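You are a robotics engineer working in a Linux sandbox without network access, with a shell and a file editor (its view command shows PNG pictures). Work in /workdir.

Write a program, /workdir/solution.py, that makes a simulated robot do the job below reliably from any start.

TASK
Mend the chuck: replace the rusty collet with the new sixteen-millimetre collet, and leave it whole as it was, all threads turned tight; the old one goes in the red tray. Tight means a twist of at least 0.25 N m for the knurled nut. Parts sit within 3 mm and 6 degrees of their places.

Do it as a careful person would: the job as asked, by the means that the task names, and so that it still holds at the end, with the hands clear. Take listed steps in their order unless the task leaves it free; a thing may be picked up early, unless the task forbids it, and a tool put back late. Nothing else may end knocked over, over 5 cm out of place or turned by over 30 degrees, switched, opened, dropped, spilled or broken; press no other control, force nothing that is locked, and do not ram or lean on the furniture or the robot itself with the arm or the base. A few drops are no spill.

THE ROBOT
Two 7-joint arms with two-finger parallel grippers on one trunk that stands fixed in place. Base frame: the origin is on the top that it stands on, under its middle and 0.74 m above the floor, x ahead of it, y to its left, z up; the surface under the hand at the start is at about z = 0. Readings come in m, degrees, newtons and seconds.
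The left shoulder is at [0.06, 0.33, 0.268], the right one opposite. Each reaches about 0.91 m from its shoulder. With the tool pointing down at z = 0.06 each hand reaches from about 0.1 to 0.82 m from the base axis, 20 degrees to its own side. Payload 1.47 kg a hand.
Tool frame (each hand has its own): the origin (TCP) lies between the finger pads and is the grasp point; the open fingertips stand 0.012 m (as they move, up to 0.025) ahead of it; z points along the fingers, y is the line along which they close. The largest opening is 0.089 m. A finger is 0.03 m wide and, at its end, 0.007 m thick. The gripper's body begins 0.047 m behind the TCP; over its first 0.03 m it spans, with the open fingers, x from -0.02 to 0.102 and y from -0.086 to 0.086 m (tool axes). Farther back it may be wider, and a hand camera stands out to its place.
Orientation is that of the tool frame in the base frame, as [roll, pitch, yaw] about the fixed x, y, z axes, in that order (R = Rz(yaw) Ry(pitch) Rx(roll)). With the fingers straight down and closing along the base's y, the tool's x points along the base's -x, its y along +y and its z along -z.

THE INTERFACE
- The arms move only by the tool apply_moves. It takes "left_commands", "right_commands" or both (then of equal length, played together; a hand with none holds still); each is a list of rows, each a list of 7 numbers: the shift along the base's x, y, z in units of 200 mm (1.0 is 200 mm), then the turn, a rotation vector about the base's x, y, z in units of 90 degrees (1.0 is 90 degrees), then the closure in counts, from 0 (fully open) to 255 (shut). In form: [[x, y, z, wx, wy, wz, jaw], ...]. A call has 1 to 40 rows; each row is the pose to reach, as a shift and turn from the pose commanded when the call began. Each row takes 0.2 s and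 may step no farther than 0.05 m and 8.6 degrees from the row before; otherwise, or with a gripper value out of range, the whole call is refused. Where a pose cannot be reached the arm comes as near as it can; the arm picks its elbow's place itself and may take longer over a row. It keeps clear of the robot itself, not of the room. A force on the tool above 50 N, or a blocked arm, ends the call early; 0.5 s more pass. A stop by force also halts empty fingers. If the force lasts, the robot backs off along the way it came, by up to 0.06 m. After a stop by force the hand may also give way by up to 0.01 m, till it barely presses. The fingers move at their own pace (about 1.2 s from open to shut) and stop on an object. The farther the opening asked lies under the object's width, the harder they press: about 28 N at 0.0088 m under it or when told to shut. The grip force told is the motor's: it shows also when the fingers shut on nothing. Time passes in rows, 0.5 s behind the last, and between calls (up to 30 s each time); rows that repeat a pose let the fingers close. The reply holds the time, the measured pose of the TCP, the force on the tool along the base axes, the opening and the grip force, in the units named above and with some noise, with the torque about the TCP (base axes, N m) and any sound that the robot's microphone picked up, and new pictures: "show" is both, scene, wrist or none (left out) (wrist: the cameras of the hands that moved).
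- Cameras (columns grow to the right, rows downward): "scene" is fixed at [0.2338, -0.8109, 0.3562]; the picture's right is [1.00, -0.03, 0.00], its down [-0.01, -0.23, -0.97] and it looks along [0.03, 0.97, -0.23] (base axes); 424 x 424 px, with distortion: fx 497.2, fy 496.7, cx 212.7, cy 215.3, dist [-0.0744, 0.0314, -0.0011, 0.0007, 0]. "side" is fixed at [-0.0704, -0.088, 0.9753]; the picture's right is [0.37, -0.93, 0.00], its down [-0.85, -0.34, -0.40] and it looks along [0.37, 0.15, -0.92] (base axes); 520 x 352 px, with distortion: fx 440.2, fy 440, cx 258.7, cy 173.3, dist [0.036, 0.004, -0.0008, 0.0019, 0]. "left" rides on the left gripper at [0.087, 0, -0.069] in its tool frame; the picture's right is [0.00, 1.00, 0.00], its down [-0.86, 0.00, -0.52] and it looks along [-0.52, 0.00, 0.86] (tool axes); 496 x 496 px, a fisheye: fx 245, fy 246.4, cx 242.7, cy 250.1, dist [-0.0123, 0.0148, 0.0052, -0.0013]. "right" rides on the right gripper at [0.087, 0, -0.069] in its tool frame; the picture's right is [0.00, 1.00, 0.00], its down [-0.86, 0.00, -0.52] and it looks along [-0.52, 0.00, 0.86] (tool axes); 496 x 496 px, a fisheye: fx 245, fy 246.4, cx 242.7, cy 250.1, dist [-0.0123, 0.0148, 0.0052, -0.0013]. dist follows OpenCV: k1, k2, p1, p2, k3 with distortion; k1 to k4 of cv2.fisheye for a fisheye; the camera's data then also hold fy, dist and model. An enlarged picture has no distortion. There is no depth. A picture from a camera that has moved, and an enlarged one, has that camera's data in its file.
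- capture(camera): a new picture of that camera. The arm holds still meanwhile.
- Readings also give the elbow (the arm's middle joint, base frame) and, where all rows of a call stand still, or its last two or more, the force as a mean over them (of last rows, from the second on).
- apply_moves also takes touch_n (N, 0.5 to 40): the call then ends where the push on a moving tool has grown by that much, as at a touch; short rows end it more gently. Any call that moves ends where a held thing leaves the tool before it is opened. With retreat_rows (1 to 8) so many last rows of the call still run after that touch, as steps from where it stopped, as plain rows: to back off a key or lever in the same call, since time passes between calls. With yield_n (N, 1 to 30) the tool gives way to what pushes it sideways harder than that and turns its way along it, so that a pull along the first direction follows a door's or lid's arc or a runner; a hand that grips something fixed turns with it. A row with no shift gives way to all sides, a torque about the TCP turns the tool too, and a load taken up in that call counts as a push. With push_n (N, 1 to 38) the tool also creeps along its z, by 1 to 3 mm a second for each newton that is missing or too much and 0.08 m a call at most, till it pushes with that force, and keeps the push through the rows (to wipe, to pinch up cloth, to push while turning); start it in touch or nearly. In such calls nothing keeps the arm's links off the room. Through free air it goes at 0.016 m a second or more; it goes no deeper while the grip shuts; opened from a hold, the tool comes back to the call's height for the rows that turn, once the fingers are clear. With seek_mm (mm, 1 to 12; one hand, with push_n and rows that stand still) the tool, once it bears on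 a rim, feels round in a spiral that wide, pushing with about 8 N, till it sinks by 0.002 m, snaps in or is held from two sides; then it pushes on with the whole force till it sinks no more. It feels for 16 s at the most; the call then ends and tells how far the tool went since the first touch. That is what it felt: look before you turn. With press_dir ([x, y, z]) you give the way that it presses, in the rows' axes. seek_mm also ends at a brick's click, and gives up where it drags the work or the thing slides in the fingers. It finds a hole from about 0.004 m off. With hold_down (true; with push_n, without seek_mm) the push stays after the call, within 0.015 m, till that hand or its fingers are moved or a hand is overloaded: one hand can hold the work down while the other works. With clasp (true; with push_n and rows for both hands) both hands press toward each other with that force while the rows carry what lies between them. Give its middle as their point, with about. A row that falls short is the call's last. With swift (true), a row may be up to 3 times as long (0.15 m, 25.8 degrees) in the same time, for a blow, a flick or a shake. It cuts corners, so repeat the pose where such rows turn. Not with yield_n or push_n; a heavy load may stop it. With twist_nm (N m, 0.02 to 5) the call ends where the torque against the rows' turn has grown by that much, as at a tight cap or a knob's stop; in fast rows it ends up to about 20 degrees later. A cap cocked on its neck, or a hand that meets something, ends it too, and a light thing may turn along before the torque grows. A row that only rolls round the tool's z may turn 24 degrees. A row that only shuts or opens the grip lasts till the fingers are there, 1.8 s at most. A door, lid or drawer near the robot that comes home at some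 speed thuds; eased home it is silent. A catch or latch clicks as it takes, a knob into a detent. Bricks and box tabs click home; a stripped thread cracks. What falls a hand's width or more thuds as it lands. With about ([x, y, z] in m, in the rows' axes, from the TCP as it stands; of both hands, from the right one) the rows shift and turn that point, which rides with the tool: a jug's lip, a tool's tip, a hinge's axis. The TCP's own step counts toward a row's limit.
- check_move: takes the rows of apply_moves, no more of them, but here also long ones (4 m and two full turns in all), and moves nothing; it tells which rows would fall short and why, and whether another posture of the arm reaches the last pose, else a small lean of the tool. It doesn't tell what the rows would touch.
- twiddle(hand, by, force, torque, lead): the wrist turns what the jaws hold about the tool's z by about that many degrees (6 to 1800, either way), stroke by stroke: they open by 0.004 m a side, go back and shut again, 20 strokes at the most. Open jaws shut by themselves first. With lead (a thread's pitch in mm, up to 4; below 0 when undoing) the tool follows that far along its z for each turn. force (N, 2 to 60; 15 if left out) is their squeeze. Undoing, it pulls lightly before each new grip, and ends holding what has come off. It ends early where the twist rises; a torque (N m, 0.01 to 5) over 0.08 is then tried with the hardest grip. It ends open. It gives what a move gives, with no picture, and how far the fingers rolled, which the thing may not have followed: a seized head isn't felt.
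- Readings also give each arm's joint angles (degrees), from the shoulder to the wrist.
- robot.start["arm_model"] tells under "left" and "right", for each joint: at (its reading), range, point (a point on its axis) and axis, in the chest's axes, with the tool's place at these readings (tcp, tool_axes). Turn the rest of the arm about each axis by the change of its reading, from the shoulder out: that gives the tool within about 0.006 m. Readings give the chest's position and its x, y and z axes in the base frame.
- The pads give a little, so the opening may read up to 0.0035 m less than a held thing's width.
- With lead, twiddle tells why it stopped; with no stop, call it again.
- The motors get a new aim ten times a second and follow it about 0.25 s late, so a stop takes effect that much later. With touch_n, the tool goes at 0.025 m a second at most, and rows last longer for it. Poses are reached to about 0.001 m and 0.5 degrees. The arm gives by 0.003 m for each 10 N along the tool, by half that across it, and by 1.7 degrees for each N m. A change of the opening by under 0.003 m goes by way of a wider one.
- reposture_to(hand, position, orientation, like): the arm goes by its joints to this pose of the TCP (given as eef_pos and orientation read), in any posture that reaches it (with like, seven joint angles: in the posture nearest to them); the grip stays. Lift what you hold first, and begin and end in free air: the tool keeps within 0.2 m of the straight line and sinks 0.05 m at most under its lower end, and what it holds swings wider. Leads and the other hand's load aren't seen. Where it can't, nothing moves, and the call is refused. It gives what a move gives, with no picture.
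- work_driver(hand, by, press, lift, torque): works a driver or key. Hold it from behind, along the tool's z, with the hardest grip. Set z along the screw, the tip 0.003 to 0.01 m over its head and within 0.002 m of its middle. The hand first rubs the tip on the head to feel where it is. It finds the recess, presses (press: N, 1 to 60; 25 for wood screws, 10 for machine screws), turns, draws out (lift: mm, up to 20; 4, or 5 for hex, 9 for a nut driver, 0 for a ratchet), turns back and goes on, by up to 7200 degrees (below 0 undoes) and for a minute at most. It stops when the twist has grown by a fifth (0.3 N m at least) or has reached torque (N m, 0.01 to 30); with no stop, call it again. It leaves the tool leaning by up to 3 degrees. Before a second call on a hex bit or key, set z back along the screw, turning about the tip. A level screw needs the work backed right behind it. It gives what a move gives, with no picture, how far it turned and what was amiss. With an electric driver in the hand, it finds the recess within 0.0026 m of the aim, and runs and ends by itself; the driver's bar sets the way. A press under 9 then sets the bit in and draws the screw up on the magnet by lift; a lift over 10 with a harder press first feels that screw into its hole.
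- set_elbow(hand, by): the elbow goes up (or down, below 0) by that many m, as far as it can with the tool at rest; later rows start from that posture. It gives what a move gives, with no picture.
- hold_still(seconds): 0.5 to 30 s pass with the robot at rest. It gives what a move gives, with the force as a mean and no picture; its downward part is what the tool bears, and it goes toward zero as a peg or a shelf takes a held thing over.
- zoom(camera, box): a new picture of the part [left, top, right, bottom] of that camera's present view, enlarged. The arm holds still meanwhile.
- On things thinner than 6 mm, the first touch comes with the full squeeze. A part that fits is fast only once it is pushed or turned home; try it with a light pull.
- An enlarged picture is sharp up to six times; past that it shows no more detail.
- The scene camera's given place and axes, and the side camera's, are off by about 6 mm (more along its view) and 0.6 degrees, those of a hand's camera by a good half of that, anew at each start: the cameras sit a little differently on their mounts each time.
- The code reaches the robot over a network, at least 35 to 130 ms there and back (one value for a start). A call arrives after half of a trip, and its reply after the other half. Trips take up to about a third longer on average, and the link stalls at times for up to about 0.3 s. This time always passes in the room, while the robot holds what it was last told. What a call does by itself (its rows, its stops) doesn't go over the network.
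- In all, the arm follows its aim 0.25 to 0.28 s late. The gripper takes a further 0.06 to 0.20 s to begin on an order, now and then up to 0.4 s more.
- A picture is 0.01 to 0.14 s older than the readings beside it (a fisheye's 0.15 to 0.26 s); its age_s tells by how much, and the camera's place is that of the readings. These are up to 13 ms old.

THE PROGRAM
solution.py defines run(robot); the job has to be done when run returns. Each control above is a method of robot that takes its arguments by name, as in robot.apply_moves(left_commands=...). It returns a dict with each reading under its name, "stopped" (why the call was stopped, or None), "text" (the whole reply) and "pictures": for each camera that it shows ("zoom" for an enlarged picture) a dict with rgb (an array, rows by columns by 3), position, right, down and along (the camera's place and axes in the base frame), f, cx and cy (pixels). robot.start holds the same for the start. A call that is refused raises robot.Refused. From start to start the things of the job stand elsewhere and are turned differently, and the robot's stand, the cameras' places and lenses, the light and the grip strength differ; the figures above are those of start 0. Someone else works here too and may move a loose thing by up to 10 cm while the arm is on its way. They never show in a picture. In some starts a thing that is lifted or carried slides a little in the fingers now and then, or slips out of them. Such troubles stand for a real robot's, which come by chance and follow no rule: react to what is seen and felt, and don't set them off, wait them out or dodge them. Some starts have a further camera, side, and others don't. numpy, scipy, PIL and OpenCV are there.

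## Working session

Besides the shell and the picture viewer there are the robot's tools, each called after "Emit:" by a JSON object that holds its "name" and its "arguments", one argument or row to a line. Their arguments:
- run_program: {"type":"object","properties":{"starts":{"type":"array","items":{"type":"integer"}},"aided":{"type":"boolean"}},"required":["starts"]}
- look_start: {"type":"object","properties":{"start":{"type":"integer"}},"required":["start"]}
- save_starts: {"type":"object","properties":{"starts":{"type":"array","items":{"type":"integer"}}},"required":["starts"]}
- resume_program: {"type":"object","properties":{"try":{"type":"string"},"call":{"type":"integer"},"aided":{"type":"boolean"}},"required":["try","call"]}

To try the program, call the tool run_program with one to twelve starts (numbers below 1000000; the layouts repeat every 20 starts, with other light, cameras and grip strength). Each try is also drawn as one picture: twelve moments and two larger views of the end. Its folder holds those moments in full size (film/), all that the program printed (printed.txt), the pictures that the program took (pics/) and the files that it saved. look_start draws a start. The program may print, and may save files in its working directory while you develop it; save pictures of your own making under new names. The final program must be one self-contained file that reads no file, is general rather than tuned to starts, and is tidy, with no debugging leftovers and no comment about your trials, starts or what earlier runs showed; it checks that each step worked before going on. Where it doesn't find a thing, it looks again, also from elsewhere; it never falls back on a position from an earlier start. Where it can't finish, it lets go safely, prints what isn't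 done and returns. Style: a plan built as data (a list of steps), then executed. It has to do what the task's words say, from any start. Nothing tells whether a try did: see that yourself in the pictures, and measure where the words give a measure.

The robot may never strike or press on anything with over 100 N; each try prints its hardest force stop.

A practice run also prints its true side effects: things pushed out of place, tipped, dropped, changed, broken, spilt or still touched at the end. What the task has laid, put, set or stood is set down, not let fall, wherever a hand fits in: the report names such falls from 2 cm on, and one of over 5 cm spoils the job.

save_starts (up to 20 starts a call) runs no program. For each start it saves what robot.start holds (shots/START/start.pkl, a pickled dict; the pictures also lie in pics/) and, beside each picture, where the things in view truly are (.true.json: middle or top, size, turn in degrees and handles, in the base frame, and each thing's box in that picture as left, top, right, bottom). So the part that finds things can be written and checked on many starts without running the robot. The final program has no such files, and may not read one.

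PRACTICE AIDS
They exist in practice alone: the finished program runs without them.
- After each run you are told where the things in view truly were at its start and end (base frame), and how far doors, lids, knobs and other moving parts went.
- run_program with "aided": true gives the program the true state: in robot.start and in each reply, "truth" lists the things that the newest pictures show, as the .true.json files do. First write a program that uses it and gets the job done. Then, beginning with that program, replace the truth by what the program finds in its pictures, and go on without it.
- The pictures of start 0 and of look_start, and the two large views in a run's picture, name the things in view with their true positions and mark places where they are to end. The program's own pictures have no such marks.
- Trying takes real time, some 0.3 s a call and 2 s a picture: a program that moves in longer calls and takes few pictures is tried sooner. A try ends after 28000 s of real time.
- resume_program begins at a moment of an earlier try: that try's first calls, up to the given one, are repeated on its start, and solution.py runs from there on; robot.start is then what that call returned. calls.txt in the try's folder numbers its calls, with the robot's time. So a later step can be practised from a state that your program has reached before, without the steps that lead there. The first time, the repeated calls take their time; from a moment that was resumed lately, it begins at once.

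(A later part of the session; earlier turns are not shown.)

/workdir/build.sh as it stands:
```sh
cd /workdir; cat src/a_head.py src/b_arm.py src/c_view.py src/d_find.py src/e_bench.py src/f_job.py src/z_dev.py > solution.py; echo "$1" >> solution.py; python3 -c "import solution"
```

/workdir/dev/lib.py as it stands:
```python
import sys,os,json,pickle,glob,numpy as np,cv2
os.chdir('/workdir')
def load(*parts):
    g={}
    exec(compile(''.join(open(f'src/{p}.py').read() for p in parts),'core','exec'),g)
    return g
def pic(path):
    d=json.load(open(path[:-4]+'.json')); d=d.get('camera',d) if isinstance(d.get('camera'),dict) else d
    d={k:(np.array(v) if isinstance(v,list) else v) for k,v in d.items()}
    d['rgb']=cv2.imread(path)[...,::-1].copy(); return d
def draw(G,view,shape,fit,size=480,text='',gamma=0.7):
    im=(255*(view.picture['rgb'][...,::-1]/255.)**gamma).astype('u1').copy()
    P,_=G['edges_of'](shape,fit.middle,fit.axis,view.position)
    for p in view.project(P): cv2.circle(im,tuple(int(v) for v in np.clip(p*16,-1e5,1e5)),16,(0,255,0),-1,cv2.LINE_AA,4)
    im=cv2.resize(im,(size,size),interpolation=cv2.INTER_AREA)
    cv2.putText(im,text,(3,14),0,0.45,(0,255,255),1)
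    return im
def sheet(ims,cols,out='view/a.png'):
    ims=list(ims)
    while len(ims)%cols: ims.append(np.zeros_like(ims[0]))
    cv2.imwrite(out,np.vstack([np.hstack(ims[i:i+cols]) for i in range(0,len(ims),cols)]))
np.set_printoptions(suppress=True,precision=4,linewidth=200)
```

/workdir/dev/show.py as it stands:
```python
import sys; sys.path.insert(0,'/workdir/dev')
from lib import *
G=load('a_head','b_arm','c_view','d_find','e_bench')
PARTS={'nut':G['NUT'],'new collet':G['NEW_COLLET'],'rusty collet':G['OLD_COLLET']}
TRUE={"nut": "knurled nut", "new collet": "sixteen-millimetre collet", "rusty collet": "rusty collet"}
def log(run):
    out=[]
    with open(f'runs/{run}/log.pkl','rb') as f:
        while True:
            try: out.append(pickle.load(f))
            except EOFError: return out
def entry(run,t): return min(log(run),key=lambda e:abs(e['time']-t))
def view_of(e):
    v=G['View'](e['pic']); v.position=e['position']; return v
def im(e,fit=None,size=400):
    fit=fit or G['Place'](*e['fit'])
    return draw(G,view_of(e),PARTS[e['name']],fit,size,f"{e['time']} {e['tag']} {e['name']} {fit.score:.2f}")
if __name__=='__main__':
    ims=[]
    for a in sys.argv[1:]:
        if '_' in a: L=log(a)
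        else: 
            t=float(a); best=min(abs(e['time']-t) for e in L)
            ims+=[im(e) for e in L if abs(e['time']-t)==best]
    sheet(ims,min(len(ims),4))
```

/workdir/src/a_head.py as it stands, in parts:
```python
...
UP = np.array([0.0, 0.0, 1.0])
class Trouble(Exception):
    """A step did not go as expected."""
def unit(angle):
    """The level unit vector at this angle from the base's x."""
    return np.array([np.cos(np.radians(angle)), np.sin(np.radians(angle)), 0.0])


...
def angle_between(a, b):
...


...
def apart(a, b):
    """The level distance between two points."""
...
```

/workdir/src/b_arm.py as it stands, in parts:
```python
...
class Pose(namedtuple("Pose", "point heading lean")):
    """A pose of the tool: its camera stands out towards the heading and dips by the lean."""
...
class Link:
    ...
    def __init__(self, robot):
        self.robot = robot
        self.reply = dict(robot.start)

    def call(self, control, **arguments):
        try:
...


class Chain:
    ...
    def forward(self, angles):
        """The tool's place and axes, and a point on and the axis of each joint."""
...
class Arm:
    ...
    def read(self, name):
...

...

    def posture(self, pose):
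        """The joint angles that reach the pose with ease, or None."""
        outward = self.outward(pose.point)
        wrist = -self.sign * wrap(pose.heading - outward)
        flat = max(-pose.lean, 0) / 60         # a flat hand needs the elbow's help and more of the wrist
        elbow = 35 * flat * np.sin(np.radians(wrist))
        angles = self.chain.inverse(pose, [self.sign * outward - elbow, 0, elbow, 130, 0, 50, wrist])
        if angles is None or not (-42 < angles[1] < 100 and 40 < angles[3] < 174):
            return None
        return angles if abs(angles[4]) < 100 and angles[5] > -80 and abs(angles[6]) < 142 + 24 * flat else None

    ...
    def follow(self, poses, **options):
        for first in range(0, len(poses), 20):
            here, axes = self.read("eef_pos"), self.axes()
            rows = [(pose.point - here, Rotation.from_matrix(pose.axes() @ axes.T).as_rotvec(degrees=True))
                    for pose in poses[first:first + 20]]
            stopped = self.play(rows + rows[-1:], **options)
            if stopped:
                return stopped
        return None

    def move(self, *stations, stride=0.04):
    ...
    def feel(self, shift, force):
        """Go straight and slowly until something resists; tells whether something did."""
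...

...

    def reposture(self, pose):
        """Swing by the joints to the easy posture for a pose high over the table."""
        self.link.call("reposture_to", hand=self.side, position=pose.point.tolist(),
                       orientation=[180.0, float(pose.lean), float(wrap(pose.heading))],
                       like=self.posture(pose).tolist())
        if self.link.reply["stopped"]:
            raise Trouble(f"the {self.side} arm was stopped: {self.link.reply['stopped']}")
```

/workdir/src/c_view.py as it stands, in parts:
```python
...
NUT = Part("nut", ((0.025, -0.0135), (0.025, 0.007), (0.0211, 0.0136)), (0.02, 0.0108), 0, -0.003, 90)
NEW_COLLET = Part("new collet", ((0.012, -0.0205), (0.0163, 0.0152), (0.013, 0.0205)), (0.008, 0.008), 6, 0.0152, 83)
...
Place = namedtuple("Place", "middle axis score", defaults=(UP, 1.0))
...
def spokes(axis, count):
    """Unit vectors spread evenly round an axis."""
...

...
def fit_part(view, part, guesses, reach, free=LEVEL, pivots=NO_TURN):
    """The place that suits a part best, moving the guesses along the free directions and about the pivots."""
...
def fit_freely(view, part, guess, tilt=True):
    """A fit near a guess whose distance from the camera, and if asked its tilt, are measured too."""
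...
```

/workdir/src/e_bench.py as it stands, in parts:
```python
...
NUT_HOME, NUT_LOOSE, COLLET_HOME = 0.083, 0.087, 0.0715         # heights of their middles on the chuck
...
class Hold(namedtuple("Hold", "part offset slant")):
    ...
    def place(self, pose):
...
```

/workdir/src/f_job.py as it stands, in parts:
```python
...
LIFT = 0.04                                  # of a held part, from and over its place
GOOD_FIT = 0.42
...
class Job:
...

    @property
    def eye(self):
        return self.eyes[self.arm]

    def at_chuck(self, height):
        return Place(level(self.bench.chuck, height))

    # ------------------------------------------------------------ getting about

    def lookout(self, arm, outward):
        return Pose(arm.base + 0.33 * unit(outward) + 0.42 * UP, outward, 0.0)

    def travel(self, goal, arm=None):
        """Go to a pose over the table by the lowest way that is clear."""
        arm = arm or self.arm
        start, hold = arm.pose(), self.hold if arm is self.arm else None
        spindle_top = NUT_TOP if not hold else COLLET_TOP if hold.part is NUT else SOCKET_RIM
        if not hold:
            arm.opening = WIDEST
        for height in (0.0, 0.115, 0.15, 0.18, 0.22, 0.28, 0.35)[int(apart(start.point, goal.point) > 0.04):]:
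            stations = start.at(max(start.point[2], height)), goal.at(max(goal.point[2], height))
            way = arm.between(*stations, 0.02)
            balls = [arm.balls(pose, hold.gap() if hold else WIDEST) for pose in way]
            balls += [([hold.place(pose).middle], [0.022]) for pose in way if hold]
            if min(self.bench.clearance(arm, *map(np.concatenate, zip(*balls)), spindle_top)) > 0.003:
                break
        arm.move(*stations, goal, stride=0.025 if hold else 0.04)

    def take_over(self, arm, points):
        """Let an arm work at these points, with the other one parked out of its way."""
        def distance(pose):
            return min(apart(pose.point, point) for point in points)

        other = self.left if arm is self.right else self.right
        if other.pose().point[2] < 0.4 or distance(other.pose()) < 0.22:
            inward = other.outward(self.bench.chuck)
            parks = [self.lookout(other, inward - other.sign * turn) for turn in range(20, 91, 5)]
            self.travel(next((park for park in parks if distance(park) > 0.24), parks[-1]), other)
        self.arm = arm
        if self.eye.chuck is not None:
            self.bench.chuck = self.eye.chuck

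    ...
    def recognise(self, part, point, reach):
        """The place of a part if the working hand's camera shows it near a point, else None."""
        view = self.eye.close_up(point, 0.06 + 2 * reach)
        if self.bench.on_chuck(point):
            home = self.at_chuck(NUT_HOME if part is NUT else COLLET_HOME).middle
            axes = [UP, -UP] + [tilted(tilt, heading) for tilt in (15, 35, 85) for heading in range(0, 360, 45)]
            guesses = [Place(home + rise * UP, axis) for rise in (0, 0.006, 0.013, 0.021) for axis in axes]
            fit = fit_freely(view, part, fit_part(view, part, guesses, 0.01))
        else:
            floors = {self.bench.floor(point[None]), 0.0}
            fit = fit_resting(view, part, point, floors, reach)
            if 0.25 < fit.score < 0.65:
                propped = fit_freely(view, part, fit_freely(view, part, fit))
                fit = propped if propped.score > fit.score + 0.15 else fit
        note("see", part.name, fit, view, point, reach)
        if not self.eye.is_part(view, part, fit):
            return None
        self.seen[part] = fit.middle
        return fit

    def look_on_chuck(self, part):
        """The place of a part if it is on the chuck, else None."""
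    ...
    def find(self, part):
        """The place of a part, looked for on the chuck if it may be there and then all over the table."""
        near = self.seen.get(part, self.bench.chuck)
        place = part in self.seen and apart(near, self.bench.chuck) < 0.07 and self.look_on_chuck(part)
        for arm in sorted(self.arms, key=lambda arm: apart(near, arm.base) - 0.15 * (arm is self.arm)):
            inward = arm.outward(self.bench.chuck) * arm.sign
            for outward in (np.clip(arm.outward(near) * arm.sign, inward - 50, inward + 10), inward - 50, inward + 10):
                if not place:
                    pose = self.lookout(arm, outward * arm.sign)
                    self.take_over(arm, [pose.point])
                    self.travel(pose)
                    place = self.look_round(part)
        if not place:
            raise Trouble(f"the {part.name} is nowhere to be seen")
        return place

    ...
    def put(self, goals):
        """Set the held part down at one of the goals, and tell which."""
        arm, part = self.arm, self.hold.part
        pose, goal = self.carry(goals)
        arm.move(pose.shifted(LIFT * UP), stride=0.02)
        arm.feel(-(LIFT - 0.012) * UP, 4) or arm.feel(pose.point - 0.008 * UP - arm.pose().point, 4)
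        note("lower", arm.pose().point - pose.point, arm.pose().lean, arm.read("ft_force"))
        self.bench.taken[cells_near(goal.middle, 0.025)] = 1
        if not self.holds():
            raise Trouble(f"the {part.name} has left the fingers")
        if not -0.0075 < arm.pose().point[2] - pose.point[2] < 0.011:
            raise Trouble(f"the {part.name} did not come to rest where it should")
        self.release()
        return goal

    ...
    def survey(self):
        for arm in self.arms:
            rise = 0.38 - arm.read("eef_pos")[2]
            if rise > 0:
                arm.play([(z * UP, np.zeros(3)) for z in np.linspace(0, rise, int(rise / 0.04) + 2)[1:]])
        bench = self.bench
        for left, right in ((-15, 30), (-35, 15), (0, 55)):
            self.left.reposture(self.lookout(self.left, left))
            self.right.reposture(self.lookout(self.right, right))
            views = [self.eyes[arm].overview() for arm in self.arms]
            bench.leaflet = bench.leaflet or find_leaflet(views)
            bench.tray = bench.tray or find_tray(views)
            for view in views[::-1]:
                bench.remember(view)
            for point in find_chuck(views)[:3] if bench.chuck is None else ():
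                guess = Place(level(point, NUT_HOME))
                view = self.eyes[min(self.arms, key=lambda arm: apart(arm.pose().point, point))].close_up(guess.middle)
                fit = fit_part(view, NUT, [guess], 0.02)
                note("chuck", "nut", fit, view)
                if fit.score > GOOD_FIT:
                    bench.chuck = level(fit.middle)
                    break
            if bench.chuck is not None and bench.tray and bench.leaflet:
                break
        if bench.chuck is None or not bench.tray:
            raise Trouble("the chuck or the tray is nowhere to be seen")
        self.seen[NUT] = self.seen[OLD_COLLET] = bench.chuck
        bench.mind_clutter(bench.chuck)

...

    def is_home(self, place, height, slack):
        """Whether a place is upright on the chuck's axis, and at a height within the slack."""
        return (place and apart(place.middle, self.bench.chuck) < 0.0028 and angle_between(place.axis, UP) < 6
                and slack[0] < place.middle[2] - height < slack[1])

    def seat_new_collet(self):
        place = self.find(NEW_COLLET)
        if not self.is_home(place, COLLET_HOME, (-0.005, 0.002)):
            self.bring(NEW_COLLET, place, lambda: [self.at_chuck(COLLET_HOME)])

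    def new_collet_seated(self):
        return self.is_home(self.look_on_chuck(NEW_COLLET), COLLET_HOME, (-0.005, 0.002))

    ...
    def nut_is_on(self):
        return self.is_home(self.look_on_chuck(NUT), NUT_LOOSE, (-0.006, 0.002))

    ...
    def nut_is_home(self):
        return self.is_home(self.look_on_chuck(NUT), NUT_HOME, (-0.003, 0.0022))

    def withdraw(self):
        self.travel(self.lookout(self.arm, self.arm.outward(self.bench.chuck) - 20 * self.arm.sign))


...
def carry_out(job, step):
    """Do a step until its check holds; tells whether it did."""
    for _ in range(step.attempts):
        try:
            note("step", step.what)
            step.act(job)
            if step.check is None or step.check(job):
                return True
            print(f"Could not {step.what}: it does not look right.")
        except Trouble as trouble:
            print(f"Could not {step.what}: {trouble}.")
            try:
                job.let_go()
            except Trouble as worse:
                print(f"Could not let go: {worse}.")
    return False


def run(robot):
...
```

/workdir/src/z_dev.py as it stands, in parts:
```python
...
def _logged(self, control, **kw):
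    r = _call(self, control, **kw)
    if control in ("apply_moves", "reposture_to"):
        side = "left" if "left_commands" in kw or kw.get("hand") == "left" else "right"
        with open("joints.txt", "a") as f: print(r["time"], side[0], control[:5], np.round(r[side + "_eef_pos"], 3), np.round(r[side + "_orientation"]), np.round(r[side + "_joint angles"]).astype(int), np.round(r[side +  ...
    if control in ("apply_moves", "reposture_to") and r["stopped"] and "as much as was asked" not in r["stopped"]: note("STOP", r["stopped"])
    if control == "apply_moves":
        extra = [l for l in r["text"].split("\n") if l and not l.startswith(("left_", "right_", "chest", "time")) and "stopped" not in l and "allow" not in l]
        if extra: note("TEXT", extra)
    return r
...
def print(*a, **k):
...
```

View /workdir/view/a.png

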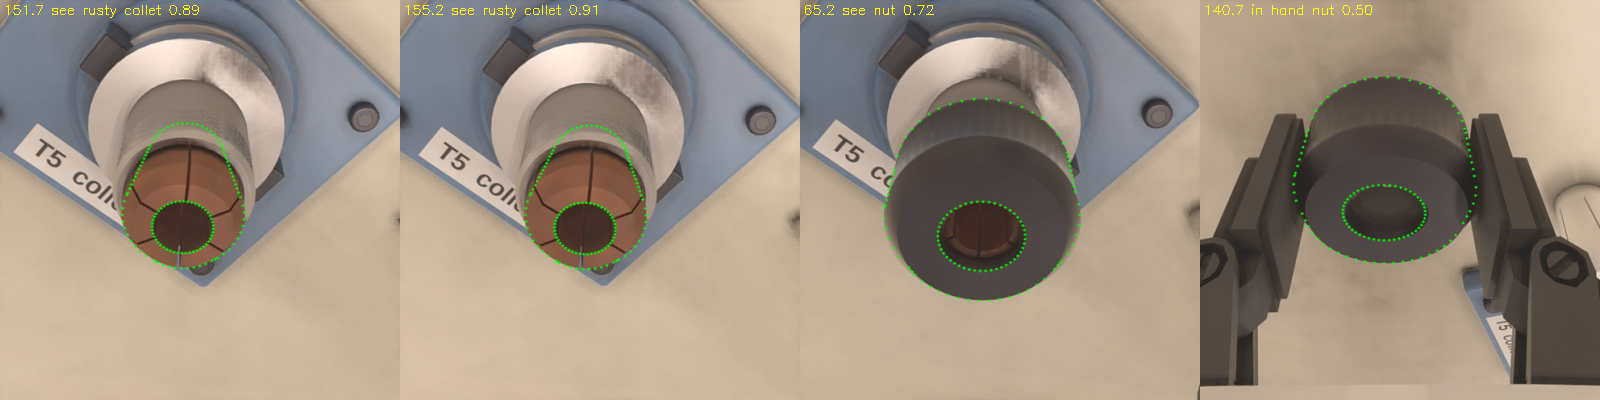

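```bash
cd /workdir && python3 - <<'E'
def sub(path, pairs):
    s=open(path).read()
    for a,b in pairs:
        assert s.count(a)==1,(path,a,s.count(a))
        s=s.replace(a,b)
    open(path,'w').write(s)
sub('src/b_arm.py',[
('''        self.reply = dict(robot.start)
''','''        self.reply = dict(robot.start)
        self.knocks = 0          # how often an arm was stopped on a way that should have been free
'''),
('''        if stopped:
            raise Trouble(f"the {self.side} arm was stopped: {stopped}")
''','''        if stopped:
            self.link.knocks += "left the tool" not in stopped
            raise Trouble(f"the {self.side} arm was stopped: {stopped}")
'''),
('''    def reposture(self, pose):
''','''    def centre_elbow(self):
        """Bring the elbow back over the column if it has wandered to one side."""
        wrist = self.chain.forward(self.read("joint angles"))[2][5]
        if abs((self.read("elbow") - self.base) @ unit(self.outward(wrist) + 90)) > 0.045:
            self.link.call("set_elbow", hand=self.side, by=0.1)

    def reposture(self, pose):
''')])
sub('src/f_job.py',[
('''    def lookout(self, arm, outward):
        return Pose(arm.base + 0.33 * unit(outward) + 0.42 * UP, outward, 0.0)
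''','''    def lookout(self, arm, inward, reach=0.33):
        """A pose high over the table, swung so far from straight ahead towards the other arm."""
        return Pose(arm.base + reach * unit(inward * arm.sign) + 0.42 * UP, inward * arm.sign, 0.0)
'''),
('''        arm = arm or self.arm
        start, hold''','''        arm = arm or self.arm
        arm.centre_elbow()
        start, hold'''),
('''            inward = other.outward(self.bench.chuck)
            parks = [self.lookout(other, inward - other.sign * turn) for turn in range(20, 91, 5)]
            self.travel(next((park for park in parks if distance(park) > 0.24), parks[-1]), other)
''','''            parks = [self.lookout(other, inward, reach) for reach in (0.33, 0.42)
                     for inward in np.linspace(other.inward(self.bench.chuck) - 20, 0, 8)]
            self.travel(max(parks, key=lambda park: min(distance(park), 0.24)), other)
'''),
('''            inward = arm.outward(self.bench.chuck) * arm.sign
            for outward in (np.clip(arm.outward(near) * arm.sign, inward - 50, inward + 10), inward - 50, inward + 10):
                if not place:
                    pose = self.lookout(arm, outward * arm.sign)
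''','''            ends = arm.inward(self.bench.chuck) - 50, arm.inward(self.bench.chuck) + 10
            for inward in (np.clip(arm.inward(near), *ends), *ends):
                if not place:
                    pose = self.lookout(arm, inward)
'''),
('((-15, 30), (-35, 15), (0, 55))','((15, 30), (35, 15), (0, 55))'),
('self.travel(self.lookout(self.arm, self.arm.outward(self.bench.chuck) - 20 * self.arm.sign))','self.travel(self.lookout(self.arm, self.arm.inward(self.bench.chuck) - 20))'),
('''            fit = fit_freely(view, part, fit_part(view, part, guesses, 0.01))
''','''            fit = fit_freely(view, part, fit_part(view, part, guesses, 0.01))
            if part.slits and fit.middle[2] < COLLET_HOME + 0.003 and self.is_upright_on_chuck(fit, 0.008):
                fit = Place(home, UP, fit.score)        # the socket centres a collet that is this deep in it
'''),
('''    def is_home(self, place, height, slack):
        """Whether a place is upright on the chuck's axis, and at a height within the slack."""
        return (place and apart(place.middle, self.bench.chuck) < 0.0028 and angle_between(place.axis, UP) < 6
                and slack[0] < place.middle[2] - height < slack[1])

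''','''    def is_home(self, place, low, high):
        """Whether a place is on the chuck's axis and between two heights."""
        return place and self.is_upright_on_chuck(place, 0.0028) and low < place.middle[2] < high

'''),
('''    # ------------------------------------------------------------ getting about
''','''    def is_upright_on_chuck(self, place, slack):
        return apart(place.middle, self.bench.chuck) < slack and angle_between(place.axis, UP) < 7

    # ------------------------------------------------------------ getting about
'''),
('if not self.is_home(place, COLLET_HOME, (-0.005, 0.002)):','if not self.is_home(place, COLLET_HOME - 0.002, COLLET_HOME + 0.002):'),
('self.is_home(self.look_on_chuck(NEW_COLLET), COLLET_HOME, (-0.005, 0.002))','self.is_home(self.look_on_chuck(NEW_COLLET), COLLET_HOME - 0.002, COLLET_HOME + 0.002)'),
('self.is_home(self.look_on_chuck(NUT), NUT_LOOSE, (-0.006, 0.002))','self.is_home(self.look_on_chuck(NUT), NUT_HOME - 0.003, NUT_LOOSE + 0.002)'),
('self.is_home(self.look_on_chuck(NUT), NUT_HOME, (-0.003, 0.0022))','self.is_home(self.look_on_chuck(NUT), NUT_HOME - 0.003, NUT_HOME + 0.0022)'),
('''        arm.feel(-(LIFT - 0.012) * UP, 4) or arm.feel(pose.point - 0.008 * UP - arm.pose().point, 4)
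''','''        if not arm.feel(-(LIFT - 0.012) * UP, 4):
            arm.feel(pose.point - 0.008 * UP - arm.pose().point, 4)
'''),
('''                print(f"Could not let go: {worse}.")
''','''                print(f"Could not let go: {worse}.")
        if job.link.knocks > 2:
            break
'''),
])
sub('src/b_arm.py',[('''    def posture(self, pose):
''','''    def inward(self, point):
        """The same, counted towards the other arm."""
        return self.sign * self.outward(point)

    def posture(self, pose):
''')])
sub('src/z_dev.py',[('''    if control in ("apply_moves", "reposture_to"):
        side''','''    if control in ("apply_moves", "reposture_to", "set_elbow"):
        side''')])
E
sh build.sh
```

```text
(no output)
```

Emit:
{"name": "run_program", "arguments": {
  "starts": [7,8,10,11],
  "aided": true
}}

```text
start 7: the program ran to its end; ended at 210 s after 101 calls; force stops 0; side effects: none; picture: runs/027_start7/film.png
truly, at the start (base frame, m): sixteen-millimetre collet middle [0.26, -0.06, 0.021], turned 82.0 degrees; knurled nut middle [0.255, -0.16, 0.083], turned -90.0 degrees; rusty collet middle [0.255, -0.16, 0.072], turned -90.0 degrees; red tray top [0.222, 0.242, 0.004], turned -54.0 degrees; collet leaflet middle [0.518, -0.013, 0.133], turned -95.0 degrees; ten-millimetre collet middle [0.282, -0.352, 0.029], turned -86.0 degrees; four-millimetre collet middle [0.294, -0.299, 0.029], turned -103.0 degrees; collet block middle [0.278, -0.351, 0.01], turned -103.0 degrees
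truly, at the end (base frame, m): sixteen-millimetre collet middle [0.26, -0.06, 0.021], turned 82.0 degrees; knurled nut middle [0.205, 0.042, 0.014], turned 83.0 degrees; rusty collet middle [0.273, 0.093, 0.015], turned -165.0 degrees; red tray top [0.222, 0.242, 0.004], turned -54.0 degrees; scrap tray middle [0.222, 0.242, 0.016], turned -54.0 degrees; collet leaflet middle [0.518, -0.013, 0.133], turned -95.0 degrees
Not done: put the rusty collet in the red tray; seat the new collet in the chuck; put the nut on its thread; turn the nut tight; take the hands clear.

start 8: the program ran to its end; ended at 216 s after 91 calls; force stops 0; side effects: none; picture: runs/027_start8/film.png
truly, at the start (base frame, m): sixteen-millimetre collet middle [0.05, -0.209, 0.021], turned 44.0 degrees; knurled nut middle [0.209, 0.06, 0.083], turned -135.0 degrees; rusty collet middle [0.209, 0.06, 0.072], turned -135.0 degrees; red tray top [0.378, 0.389, 0.004], turned -130.0 degrees; collet leaflet middle [0.522, 0.037, 0.133], turned -125.0 degrees; scrap tray middle [0.378, 0.389, 0.016], turned -130.0 degrees; four-millimetre collet middle [0.192, -0.065, 0.029], turned -110.0 degrees
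truly, at the end (base frame, m): sixteen-millimetre collet middle [0.05, -0.209, 0.021], turned 44.0 degrees; knurled nut middle [0.28, -0.18, 0.014], turned -67.0 degrees; rusty collet middle [0.384, 0.388, 0.025], turned -79.0 degrees; red tray top [0.378, 0.389, 0.004], turned -130.0 degrees; four-millimetre collet middle [0.192, -0.065, 0.029], turned -110.0 degrees; ten-millimetre collet middle [0.173, -0.116, 0.029], turned -93.0 degrees; collet block middle [0.17, -0.114, 0.01], turned -110.0 degrees; collet leaflet middle [0.522, 0.037, 0.133], turned -125.0 degrees
CRASH self.project(points).astype(np.float32), None, cv2.INTER_LINEAR)
           ~~~~~~~~~^^^^^^^^^^^^^^^^^^^^^^^^^^^^^^^^^^^^^^^^^^^^^^^^^^^^^^^^^^^^^^^^^^^^^^^^
cv2.error: OpenCV(4.12.0) /io/opencv/modules/imgproc/src/imgwarp.cpp:1703: error: (-215:Assertion failed) !_map1.empty() in function 'remap'

start 10: the program ran to its end; ended at 277 s after 115 calls; force stops 0; side effects: none; picture: runs/027_start10/film.png
truly, at the start (base frame, m): sixteen-millimetre collet middle [0.39, -0.062, 0.021], turned -61.0 degrees; knurled nut middle [0.305, -0.01, 0.083], turned -90.0 degrees; rusty collet middle [0.305, -0.01, 0.072], turned -90.0 degrees; red tray top [0.226, 0.406, 0.004], turned -125.0 degrees; four-millimetre collet middle [0.332, -0.136, 0.029], turned -104.0 degrees; collet leaflet middle [0.547, 0.087, 0.133], turned -89.0 degrees; ten-millimetre collet middle [0.319, -0.189, 0.029], turned -87.0 degrees; collet block middle [0.315, -0.188, 0.01], turned -104.0 degrees; scrap tray middle [0.226, 0.406, 0.016], turned -125.0 degrees
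truly, at the end (base frame, m): sixteen-millimetre collet middle [0.402, -0.047, 0.015], turned -85.0 degrees; knurled nut middle [0.159, 0.08, 0.014], turned 53.0 degrees; rusty collet middle [0.233, 0.405, 0.025], turned -45.0 degrees; red tray top [0.226, 0.406, 0.004], turned -125.0 degrees; ten-millimetre collet middle [0.319, -0.189, 0.029], turned -87.0 degrees; four-millimetre collet middle [0.332, -0.136, 0.029], turned -104.0 degrees; collet block middle [0.315, -0.188, 0.01], turned -104.0 degrees; collet leaflet middle [0.547, 0.087, 0.133], turned -89.0 degrees
CRASH self.project(points).astype(np.float32), None, cv2.INTER_LINEAR)
           ~~~~~~~~~^^^^^^^^^^^^^^^^^^^^^^^^^^^^^^^^^^^^^^^^^^^^^^^^^^^^^^^^^^^^^^^^^^^^^^^^
cv2.error: OpenCV(4.12.0) /io/opencv/modules/imgproc/src/imgwarp.cpp:1703: error: (-215:Assertion failed) !_map1.empty() in function 'remap'

start 11: the program ran to its end; ended at 524 s after 170 calls; force stops 0; side effects: none; picture: runs/027_start11/film.png
truly, at the start (base frame, m): sixteen-millimetre collet middle [0.173, -0.483, 0.021], turned -90.0 degrees; knurled nut middle [0.205, -0.16, 0.083], turned -90.0 degrees; rusty collet middle [0.205, -0.16, 0.072], turned -90.0 degrees; red tray top [0.175, 0.23, 0.004], turned -93.0 degrees; collet leaflet middle [0.471, -0.189, 0.133], turned -85.0 degrees; four-millimetre collet middle [0.301, -0.29, 0.029], turned -106.0 degrees
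truly, at the end (base frame, m): sixteen-millimetre collet middle [0.173, -0.483, 0.021], turned -90.0 degrees; knurled nut middle [0.238, 0.0, 0.014], turned 55.0 degrees; rusty collet middle [0.172, 0.23, 0.025], turned -43.0 degrees; red tray top [0.175, 0.23, 0.004], turned -93.0 degrees; four-millimetre collet middle [0.301, -0.29, 0.029], turned -106.0 degrees; collet leaflet middle [0.471, -0.189, 0.133], turned -85.0 degrees; ten-millimetre collet middle [0.286, -0.342, 0.029], turned -89.0 degrees; collet block middle [0.282, -0.341, 0.01], turned -106.0 degrees
Not done: seat the new collet in the chuck; put the nut on its thread; turn the nut tight; take the hands clear.
```

```bash
cd /workdir && cat > dev/n.sh <<'E'
#!/bin/sh
# usage: n.sh run from [to]
awk -v a=${2:-0} -v b=${3:-99999} '$1+0>=a && $1+0<=b' runs/$1/notes.txt | grep -vE " (stroke|twist|calibrate) " | sed -E 's/ +/ /g; s/\[ /[/g; s/ \]/]/g; s/; the commanded pose.*//; s/(tilt [0-9]+) .*/\1/' | cut -c1-${W:-150}
E
chmod +x dev/n.sh; dev/n.sh 027_start7 150; echo; dev/n.sh 027_start8 150; tail -22 runs/027_start8/notes.txt | grep -A1 "File" | cut -c1-150
```

```text
150.5 r see nut [0.2031 0.0433 0.0135] ax [0. 0. 1.] s 0.66 err [-1.9 1.3 -0.5] tilt 0
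156.2 r see rusty collet [0.2554 -0.16 0.0715] ax [0. 0. 1.] s 0.90 err [0.4 0. -0.5] tilt 0
156.2 r step put the rusty collet in the red tray
161.7 r see rusty collet [0.2554 -0.16 0.0715] ax [0. 0. 1.] s 0.87 err [0.4 0. -0.5] tilt 0
161.7 r move right [0.2554 -0.16 0.102] h41 l0 [0.2215 0.2465 0.0245] ax [0. 0. 1.] s 1.00 True
173.2 r see rusty collet [0.2554 -0.16 0.0715] ax [0. 0. 1.] s 0.88 err [0.4 0. -0.5] tilt 0
184.3 r gap 0.0311 27.6 [-0.2 0.9 1.3]
192.0 r STOP stopped in row 21 (right hand): the held thing left the tool
192.0 r PRINT Could not put the rusty collet in the red tray: the right arm was stopped: stopped in row 21 (right hand): the held thing left the tool
194.6 r step put the rusty collet in the red tray
197.7 r TEXT ['right hand out of reach, approached as far as the arm can: row 5 (row 5: the arm would meet the other arm; short by 0.012 m and 0.0 deg
197.7 r PRINT Could not put the rusty collet in the red tray: the right arm fell short.
197.7 r step put the rusty collet in the red tray
199.8 r TEXT ['right hand out of reach, approached as far as the arm can: row 2 (row 2: the arm would meet the other arm; short by 0.039 m and 1.0 deg
199.8 r PRINT Could not put the rusty collet in the red tray: the right arm fell short.
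199.8 r step put the rusty collet in the red tray
201.7 r TEXT ['right hand out of reach, approached as far as the arm can: row 2 (row 2: the arm would meet the other arm; short by 0.038 m and 1.0 deg
201.7 r PRINT Could not put the rusty collet in the red tray: the right arm fell short.
201.7 r step put the rusty collet in the red tray
203.7 r TEXT ['right hand out of reach, approached as far as the arm can: row 2 (row 2: the arm would meet the other arm; short by 0.036 m and 1.0 deg
203.7 r PRINT Could not put the rusty collet in the red tray: the right arm fell short.
203.7 r step put the rusty collet in the red tray
205.6 r TEXT ['right hand out of reach, approached as far as the arm can: row 2 (row 2: the arm would meet the other arm; short by 0.036 m and 1.0 deg
205.6 r PRINT Could not put the rusty collet in the red tray: the right arm fell short.
205.6 r step put the rusty collet in the red tray
207.6 r TEXT ['right hand out of reach, approached as far as the arm can: row 2 (row 2: the arm would meet the other arm; short by 0.037 m and 1.0 deg
207.6 r PRINT Could not put the rusty collet in the red tray: the right arm fell short.
207.6 r step put the rusty collet in the red tray
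209.5 r TEXT ['right hand out of reach, approached as far as the arm can: row 2 (row 2: the arm would meet the other arm; short by 0.037 m and 1.0 deg
209.5 r PRINT Could not put the rusty collet in the red tray: the right arm fell short.
209.5 r PRINT Not done: put the rusty collet in the red tray; seat the new collet in the chuck; put the nut on its thread; turn the nut tight; take th

153.6 r see rusty collet [0.2089 0.0598 0.0715] ax [0. 0. 1.] s 0.91 err [-0.1 -0.2 -0.5] tilt 0
153.6 r move left [0.2089 0.0598 0.102] h-61 l0 [0.3813 0.3898 0.0245] ax [0. 0. 1.] s 1.00 True
167.4 l see rusty collet [0.2102 0.059 0.0715] ax [0. 0. 1.] s 0.92 err [1.2 -1. -0.5] tilt 0
178.1 l gap 0.0309 24.8 [0.1 -1.8 0.9]
185.5 l in hand rusty collet [0.3761 0.3912 0.0581] ax [-0.02 0. 1.] s 0.44 err [-2.9 0.2 -3.9] tilt 0
185.5 l tray Placed(point=array([0.3813, 0.3898, 0.]), yaw=50.59934616088867) Placed(point=array([0.3738, 0.3883, 0.]), yaw=50.19443893432617)
193.5 l lower [-0.0011 -0.0008 -0.0041] 0.8 [-0.4 0.6 1.2]
199.2 l see rusty collet [0.385 0.3898 0.0205] ax [0. 0. 1.] s 1.03 err [1. 1.8 -4.5] tilt 0
199.2 l step seat the new collet in the chuck
215.2 l CRASH Traceback (most recent call last):
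  File "solution.py", line 1003, in look_round
    return next(filter(None, (self.recognise(part, level(point, 0.018), 0.024) for point in points)), None)
  File "solution.py", line 1003, in <genexpr>
    return next(filter(None, (self.recognise(part, level(point, 0.018), 0.024) for point in points)), None)
--
  File "solution.py", line 972, in recognise
    fit = fit_resting(view, part, point, floors, reach)
  File "solution.py", line 447, in fit_resting
    return fit_part(view, part, guesses, reach, LEVEL, UP[None])
  File "solution.py", line 429, in fit_part
    for fit in best_places(rough, part, guesses, lattice(free, 0.0012, int(np.ceil(reach / 0.0012))))[:3]:
--
  File "solution.py", line 420, in best_places
    scores = matcher.rate(part, middle, axis, shifts)
  File "solution.py", line 405, in rate
    found = self.view.sample(self.slits, points[shown] + shifts[:, None])
  File "solution.py", line 321, in sample
    return cv2.remap(image, self.project(points).astype(np.float32), None, cv2.INTER_LINEAR)
```

```bash
cd /workdir && dev/n.sh 027_start10 200; echo; dev/n.sh 027_start11 185 330
```

```text
214.7 l see new collet [0.3944 -0.0621 0.0205] ax [0. 0. 1.] s 0.86 err [4.4 -0.1 -0.5] tilt 0
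214.7 l move left [0.3944 -0.0621 0.051] h-80 l0 [0.3066 -0.0097 0.0715] ax [0. 0. 1.] s 1.00 True
229.5 l see new collet [0.3914 -0.062 0.0205] ax [0. 0. 1.] s 1.01 err [1.4 0. -0.5] tilt 0
240.3 l gap 0.0313 28.2 [0.3 -0.2 0.9]
246.7 l STOP stopped in row 8 (left hand): the held thing left the tool
246.7 l PRINT Could not seat the new collet in the chuck: the left arm was stopped: stopped in row 8 (left hand): the held thing left the tool
249.4 l step seat the new collet in the chuck
251.1 l see new collet [0.3113 -0.0186 0.0952] ax [0.29 -0.2 0.93] s 0.48 err [-90.7 28.4 80.2] tilt 82
251.1 l move left [0.3109 -0.0196 0.1256] h-114 l0 [0.3066 -0.0097 0.0715] ax [0. 0. 1.] s 1.00 True
261.4 l see new collet [0.3108 -0.0057 0.0659] ax [-0.33 -0.36 0.87] s 0.47 err [-91.2 41.3 50.9] tilt 82
261.4 l PRINT Could not seat the new collet in the chuck: the new collet is no longer where it was.
261.4 l step seat the new collet in the chuck
268.4 l see new collet [0.3106 -0.014 0.0892] ax [0.05 -0.57 0.82] s 0.41 err [-91.4 33. 74.2] tilt 82
275.9 l CRASH Traceback (most recent call last):

186.6 l in hand rusty collet [0.1714 0.2315 0.065] ax [0. -0. 1.] s 0.75 err [-0.6 0.5 -0.] tilt 0
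186.6 l tray Placed(point=array([0.172 , 0.2301, 0.]), yaw=87.61405944824219) Placed(point=array([0.169 , 0.2337, 0.]), yaw=87.61406707763672)
194.1 l lower [-0.0004 0.0002 -0.0004] 21.0 [-0.6 0.1 0.8]
199.7 l see rusty collet [0.1751 0.2297 0.0205] ax [0. 0. 1.] s 1.01 err [3.1 -0.3 -4.5] tilt 0
199.7 l step seat the new collet in the chuck
213.8 r see new collet [0.2959 -0.2931 0.0205] ax [0. 0. 1.] s 0.50 err [122.9 189.9 -0.5] tilt 0
213.8 r see new collet [0.2838 -0.2819 0.0144] ax [-0.17 -0.98 0.12] s 0.51 err [110.8 201.1 -6.6] tilt 0
213.8 r move right [0.2797 -0.3054 0.0299] h-100 l35 [0.42 0.18 0.0205] ax [0. 0. 1.] s 1.00 False
240.4 r see new collet [0.2911 -0.2955 0.0144] ax [0.92 -0.37 0.12] s 0.33 err [118.1 187.5 -6.6] tilt 0
240.4 r PRINT Could not seat the new collet in the chuck: the new collet is no longer where it was.
246.2 r step seat the new collet in the chuck
251.6 r see new collet [0.28 -0.2816 0.0144] ax [-0.24 -0.96 0.12] s 0.57 err [107. 201.4 -6.6] tilt 0
251.6 r move right [0.2773 -0.2926 0.0311] h76 l14 [0.42 0.18 0.0144] ax [-0.38 -0.92 0.12] s 1.00 False
271.7 r see new collet [0.2849 -0.2788 0.0144] ax [-0.19 -0.97 0.12] s 0.44 err [111.9 204.2 -6.6] tilt 0
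279.0 r PRINT Could not seat the new collet in the chuck: the fingers met something on the way in.
281.6 r step seat the new collet in the chuck
284.6 r see new collet [0.2802 -0.2812 0.0144] ax [-0.19 -0.97 0.12] s 0.56 err [107.2 201.8 -6.6] tilt 0
284.6 r move right [0.282 -0.2816 0.0296] h-11 l7 [0.42 0.18 0.0144] ax [-0.38 -0.92 0.12] s 1.00 False
302.8 r see new collet [0.2908 -0.285 0.0144] ax [-0.22 0.97 0.12] s 0.51 err [117.8 198. -6.6] tilt 0
302.8 r move right [0.2862 -0.2649 0.0305] h103 l21 [0.42 0.18 0.0205] ax [0. 0. 1.] s 1.00 False
318.9 r see new collet [0.2759 -0.2703 0.0144] ax [-0.26 -0.96 0.12] s 0.50 err [102.9 212.7 -6.6] tilt 0
318.9 r move right [0.2777 -0.2708 0.0296] h-15 l7 [0.42 0.18 0.0144] ax [-0.38 -0.92 0.12] s 1.00 False
```

```bash
cd /workdir && cat > dev/stats.py <<'E'
import sys,re,glob,numpy as np
pat=re.compile(r'^(\S+) \w (see|in hand) (nut|new collet|rusty collet) \[(.*?)\] ax \[(.*?)\] s (\S+) err \[(.*?)\] tilt (\d+)')
rows=[]
for pre in sys.argv[1:]:
  for f in sorted(glob.glob(f'runs/{pre}*/notes.txt')):
    for l in open(f):
        m=pat.match(l)
        if m:
            t,tag,name,mid,ax,s,err,tilt=m.groups(); err=np.array(err.split(),float); ax=np.array(ax.split(),float)
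            ok=np.linalg.norm(err)<9
            rows.append((tag,name,ok,'up' if int(tilt)<30 else 'lying' if int(tilt)<150 else 'inv',float(s),f.split('/')[1]+':'+t))
from collections import defaultdict
D=defaultdict(list)
for tag,name,ok,pose,s,w in rows: D[(tag,name,ok,pose if ok else '')].append((s,w))
for k in sorted(D):
    v=sorted(D[k]); ss=[a for a,_ in v]
    print(k,len(v),np.percentile(ss,[0,10,50,90,100]).round(2),[f'{a}@{w}' for a,w in (v[:2] if k[2] else v[-3:])])
E
python3 dev/stats.py 024 027; grep -A3 -B6 "^197.7" runs/027_start7/joints.txt; grep " l " runs/027_start7/joints.txt | tail -4; grep set_e runs/027*/joints.txt | cut -c1-150
```

```text
('in hand', 'new collet', np.True_, 'up') 1 [0.49 0.49 0.49 0.49 0.49] ['0.49@024_start6:231.5']
('in hand', 'nut', np.True_, 'up') 7 [0.45 0.46 0.49 0.53 0.56] ['0.45@024_start6:135.7', '0.46@027_start10:129.3']
('in hand', 'rusty collet', np.True_, 'up') 4 [0.44 0.53 0.84 0.96 0.97] ['0.44@027_start8:185.5', '0.75@027_start11:186.6']
('see', 'new collet', np.False_, '') 26 [0.33 0.4  0.5  0.58 0.68] ['0.59@027_start11:474.2', '0.61@027_start11:448.1', '0.68@027_start11:397.7']
('see', 'new collet', np.True_, 'up') 9 [0.81 0.85 0.89 0.98 1.01] ['0.81@027_start10:54.7', '0.86@027_start10:214.7']
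('see', 'nut', np.True_, 'up') 11 [0.63 0.66 0.69 0.73 0.81] ['0.63@024_start6:261.8', '0.66@027_start7:150.5']
('see', 'rusty collet', np.True_, 'up') 28 [0.85 0.87 0.9  1.01 1.03] ['0.85@027_start10:146.3', '0.87@027_start10:162.3']
184.3 r apply [ 0.257 -0.16   0.103] [-180.   -0.   41.] [ 46 -32  -6 168  -4  43   3] [-0.01 -0.41  0.54]
185.7 r apply [ 0.256 -0.161  0.114] [-180.   -0.   41.] [ 45 -34  -5 167  -4  46   3] [-0.02 -0.42  0.54]
186.9 r apply [ 0.256 -0.16   0.143] [180.   0.  41.] [ 45 -38  -4 164  -4  54   3] [-0.03 -0.43  0.53]
192.0 r apply [0.236 0.213 0.116] [180.  -0.   2.] [ 64  26  10 101  -6  53  73] [ 0.13 -0.17  0.51]
193.2 r apply [0.237 0.212 0.115] [180.  -0.   2.] [ 64  26  10 101  -6  53  73] [ 0.13 -0.17  0.51]
194.6 r apply [0.238 0.213 0.161] [180.  -0.   2.] [63 23 10 98 -5 59 73] [ 0.13 -0.18  0.52]
197.7 r apply [0.316 0.117 0.218] [-180.    0.    7.] [127  30 -79 106  32  70  31] [ 0.01 -0.17  0.52]
198.8 r set_e [0.316 0.117 0.218] [-180.    0.    7.] [127  30 -79 106  32  70  31] [ 0.01 -0.17  0.52]
199.8 r apply [0.316 0.117 0.218] [180.  -0.   7.] [126  31 -79 106  32  71  31] [ 0.01 -0.17  0.51]
200.7 r set_e [0.316 0.117 0.218] [180.  -0.   7.] [126  31 -79 106  32  71  31] [ 0.01 -0.17  0.51]
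37.2 l apply [0.28  0.084 0.42 ] [-180.   -0.  -48.] [ 34 -26  10 110   4  96  -5] [-0.01  0.37  0.55]
53.5 l apply [0.331 0.144 0.42 ] [180.   0. -35.] [ 28 -26   4 109   2  96  -2] [-0.01  0.36  0.55]
135.5 l apply [0.368 0.213 0.42 ] [180.   0. -21.] [ 22 -26  -1 110   0  96   0] [-0.02  0.36  0.56]
171.8 l apply [0.376 0.053 0.419] [-180.   -0.  -41.] [30 -9 10 95  1 94 -1] [0.06 0.32 0.57]
runs/027_start10/joints.txt:158.8 l set_e [0.38  0.247 0.42 ] [180.  -0. -15.] [ -7 -27  15 110   7  96  -8] [-0.02  0.31  0.55]
runs/027_start10/joints.txt:211.8 l set_e [0.388 0.308 0.42 ] [-180.    0.   -4.] [-17 -27  14 110   6  97  -8] [-0.02  0.29  0.55]
runs/027_start10/joints.txt:226.4 l set_e [0.275 0.078 0.421] [-180.   -0.  -50.] [  9 -30  27 109  13  98 -15] [-0.05  0.32  0.54]
runs/027_start10/joints.txt:244.3 l set_e [ 0.391 -0.062  0.092] [180.   0. -80.] [ 32  20  19 117  -9  45 -24] [0.17 0.24 0.53]
runs/027_start11/joints.txt:25.0 l set_e [ 0.206 -0.163  0.147] [180.  -0. -74.] [ 34  18  43 114 -15  54  10] [0.14 0.23 0.54]
runs/027_start11/joints.txt:33.5 l set_e [ 0.203 -0.16   0.149] [ 180.    0. -174.] [ 36  16  40 114 -13  54 -91] [0.13 0.23 0.54]
runs/027_start11/joints.txt:51.2 l set_e [0.289 0.091 0.419] [180.  -0. -46.] [ 32 -26  10 110   4  96  -4] [-0.02  0.37  0.55]
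runs/027_start11/joints.txt:53.9 r set_e [ 0.206 -0.161  0.147] [-180.   10.  -11.] [ 29 -43  13 165  18  65  40] [-0.09 -0.4   0.52]
runs/027_start11/joints.txt:247.2 r set_e [ 0.276 -0.332  0.117] [ 180.   35. -100.] [-15 -37 -18 172  26  59  55] [-0.08 -0.31  0.53]
runs/027_start7/joints.txt:26.4 l set_e [ 0.252 -0.154  0.145] [-180.   -0.  -68.] [ 32  19  39 112 -14  54  10] [0.15 0.23 0.53]
runs/027_start7/joints.txt:32.6 l set_e [ 0.249 -0.158  0.147] [-180.    0. -169.] [ 51  16  19 112  -7  53 -96] [0.13 0.22 0.54]
runs/027_start7/joints.txt:54.6 r set_e [ 0.256 -0.16   0.146] [180.  -0. -59.] [ 26 -39  15 164  11  55  91] [-0.08 -0.38  0.53]
runs/027_start7/joints.txt:136.5 r set_e [ 0.256 -0.16   0.139] [180.  -0. 176.] [  62  -40  -23  164  -17   55 -122] [ 0.01 -0.47  0.52]
runs/027_start7/joints.txt:198.8 r set_e [0.316 0.117 0.218] [-180.    0.    7.] [127  30 -79 106  32  70  31] [ 0.01 -0.17  0.52]
runs/027_start7/joints.txt:200.7 r set_e [0.316 0.117 0.218] [180.  -0.   7.] [126  31 -79 106  32  71  31] [ 0.01 -0.17  0.51]
runs/027_start7/joints.txt:202.7 r set_e [0.317 0.118 0.218] [-180.   -0.    7.] [127  30 -79 106  32  70  31] [ 0.01 -0.17  0.51]
runs/027_start7/joints.txt:204.6 r set_e [0.317 0.118 0.218] [-180.   -0.    7.] [127  30 -79 106  32  70  31] [ 0.01 -0.17  0.51]
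runs/027_start7/joints.txt:206.5 r set_e [0.317 0.118 0.219] [-180.   -0.    7.] [127  30 -79 106  32  70  31] [ 0.01 -0.17  0.51]
runs/027_start7/joints.txt:208.5 r set_e [0.317 0.118 0.219] [180.  -0.   7.] [126  31 -78 105  32  71  31] [ 0.01 -0.17  0.51]
runs/027_start8/joints.txt:18.7 l set_e [0.213 0.06  0.149] [-180.    0.   39.] [ 36 -27  24 154  14  52  89] [-0.03  0.37  0.55]
runs/027_start8/joints.txt:144.4 r set_e [ 0.282 -0.179  0.072] [-180.    1.    4.] [  6 -25  33 167  24  38  13] [-0.03 -0.31  0.55]
```

```bash
cd /workdir && cat > dev/ed.py <<'E'
def sub(path, pairs):
    s=open('/workdir/src/'+path+'.py').read()
    for a,b in pairs:
        assert s.count(a)==1,(path,a,s.count(a))
        s=s.replace(a,b)
    open('/workdir/src/'+path+'.py','w').write(s)
E
python3 - <<'E'
import sys; sys.path.insert(0,'dev')
from ed import sub
sub('c_view',[
('''def edges_of(part, middle, axis, eye):''','''def corners_of(part):
    """A part's profile from the hole in its foot round to the hole in its top."""
    return np.array([(part.holes[0], part.profile[0][1]), *part.profile, (part.holes[1], part.profile[-1][1])])


def edges_of(part, middle, axis, eye):'''),
('''    out = spokes(axis, 48)
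    corners = [(part.holes[0], part.profile[0][1]), *part.profile, (part.holes[1], part.profile[-1][1])]
''','''    out, corners = spokes(axis, 48), corners_of(part)
'''),
('''    corners = np.array([*part.profile, (part.holes[1], part.profile[-1][1])])
    points, shown = [], []
''','''    corners, points, shown = corners_of(part), [], []
'''),
('((0.3, 0.5, 0.7, 0.9), (0.25, 0.75), (0.25, 0.75))','((0.25, 0.75), (0.3, 0.5, 0.7, 0.9), (0.25, 0.75), (0.25, 0.75))'),
('''    high = shown & ((points - fit.middle) @ fit.axis > 0.01)
''','''    high = shown & (points[..., 2] >= np.median(points[shown][:, 2]))
'''),
])
sub('f_job',[
('''        def distance(pose):
            return min(apart(pose.point, point) for point in points)

        other = self.left if arm is self.right else self.right
        if other.pose().point[2] < 0.4 or distance(other.pose()) < 0.22:
            parks = [self.lookout(other, inward, reach) for reach in (0.33, 0.42)
                     for inward in np.linspace(other.inward(self.bench.chuck) - 20, 0, 8)]
            self.travel(max(parks, key=lambda park: min(distance(park), 0.24)), other)
''','''        other = self.left if arm is self.right else self.right
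        park = max(self.lookout(other, 10), self.lookout(other, 0, 0.43),
                   key=lambda park: min(0.22, *(apart(park.point, point) for point in points)))
        if np.linalg.norm(other.pose().point - park.point) > 0.04:
            self.travel(park, other)
'''),
('''        if fit.score < GOOD_FIT or part is NUT:
            return fit.score >= GOOD_FIT
''','''        if part is NUT or fit.score < GOOD_COLLET:
            return part is NUT and fit.score > GOOD_NUT
'''),
('GOOD_FIT = 0.42\n','GOOD_NUT, GOOD_COLLET, GOOD_IN_HAND = 0.5, 0.68, 0.42      # least scores of fits\n'),
('''        if fit.score > GOOD_FIT:
            self.hold =''','''        if fit.score > GOOD_IN_HAND:
            self.hold ='''),
('if fit.score > GOOD_FIT:','if fit.score > GOOD_NUT:'),
])
E
sh build.sh; python3 dev/show.py 027_start11 397.7 213.8 027_start8 185.5 024_start6 231.5 027_start10 251.1 129.3 027_start11 186.6
```

```text
(no output)
```

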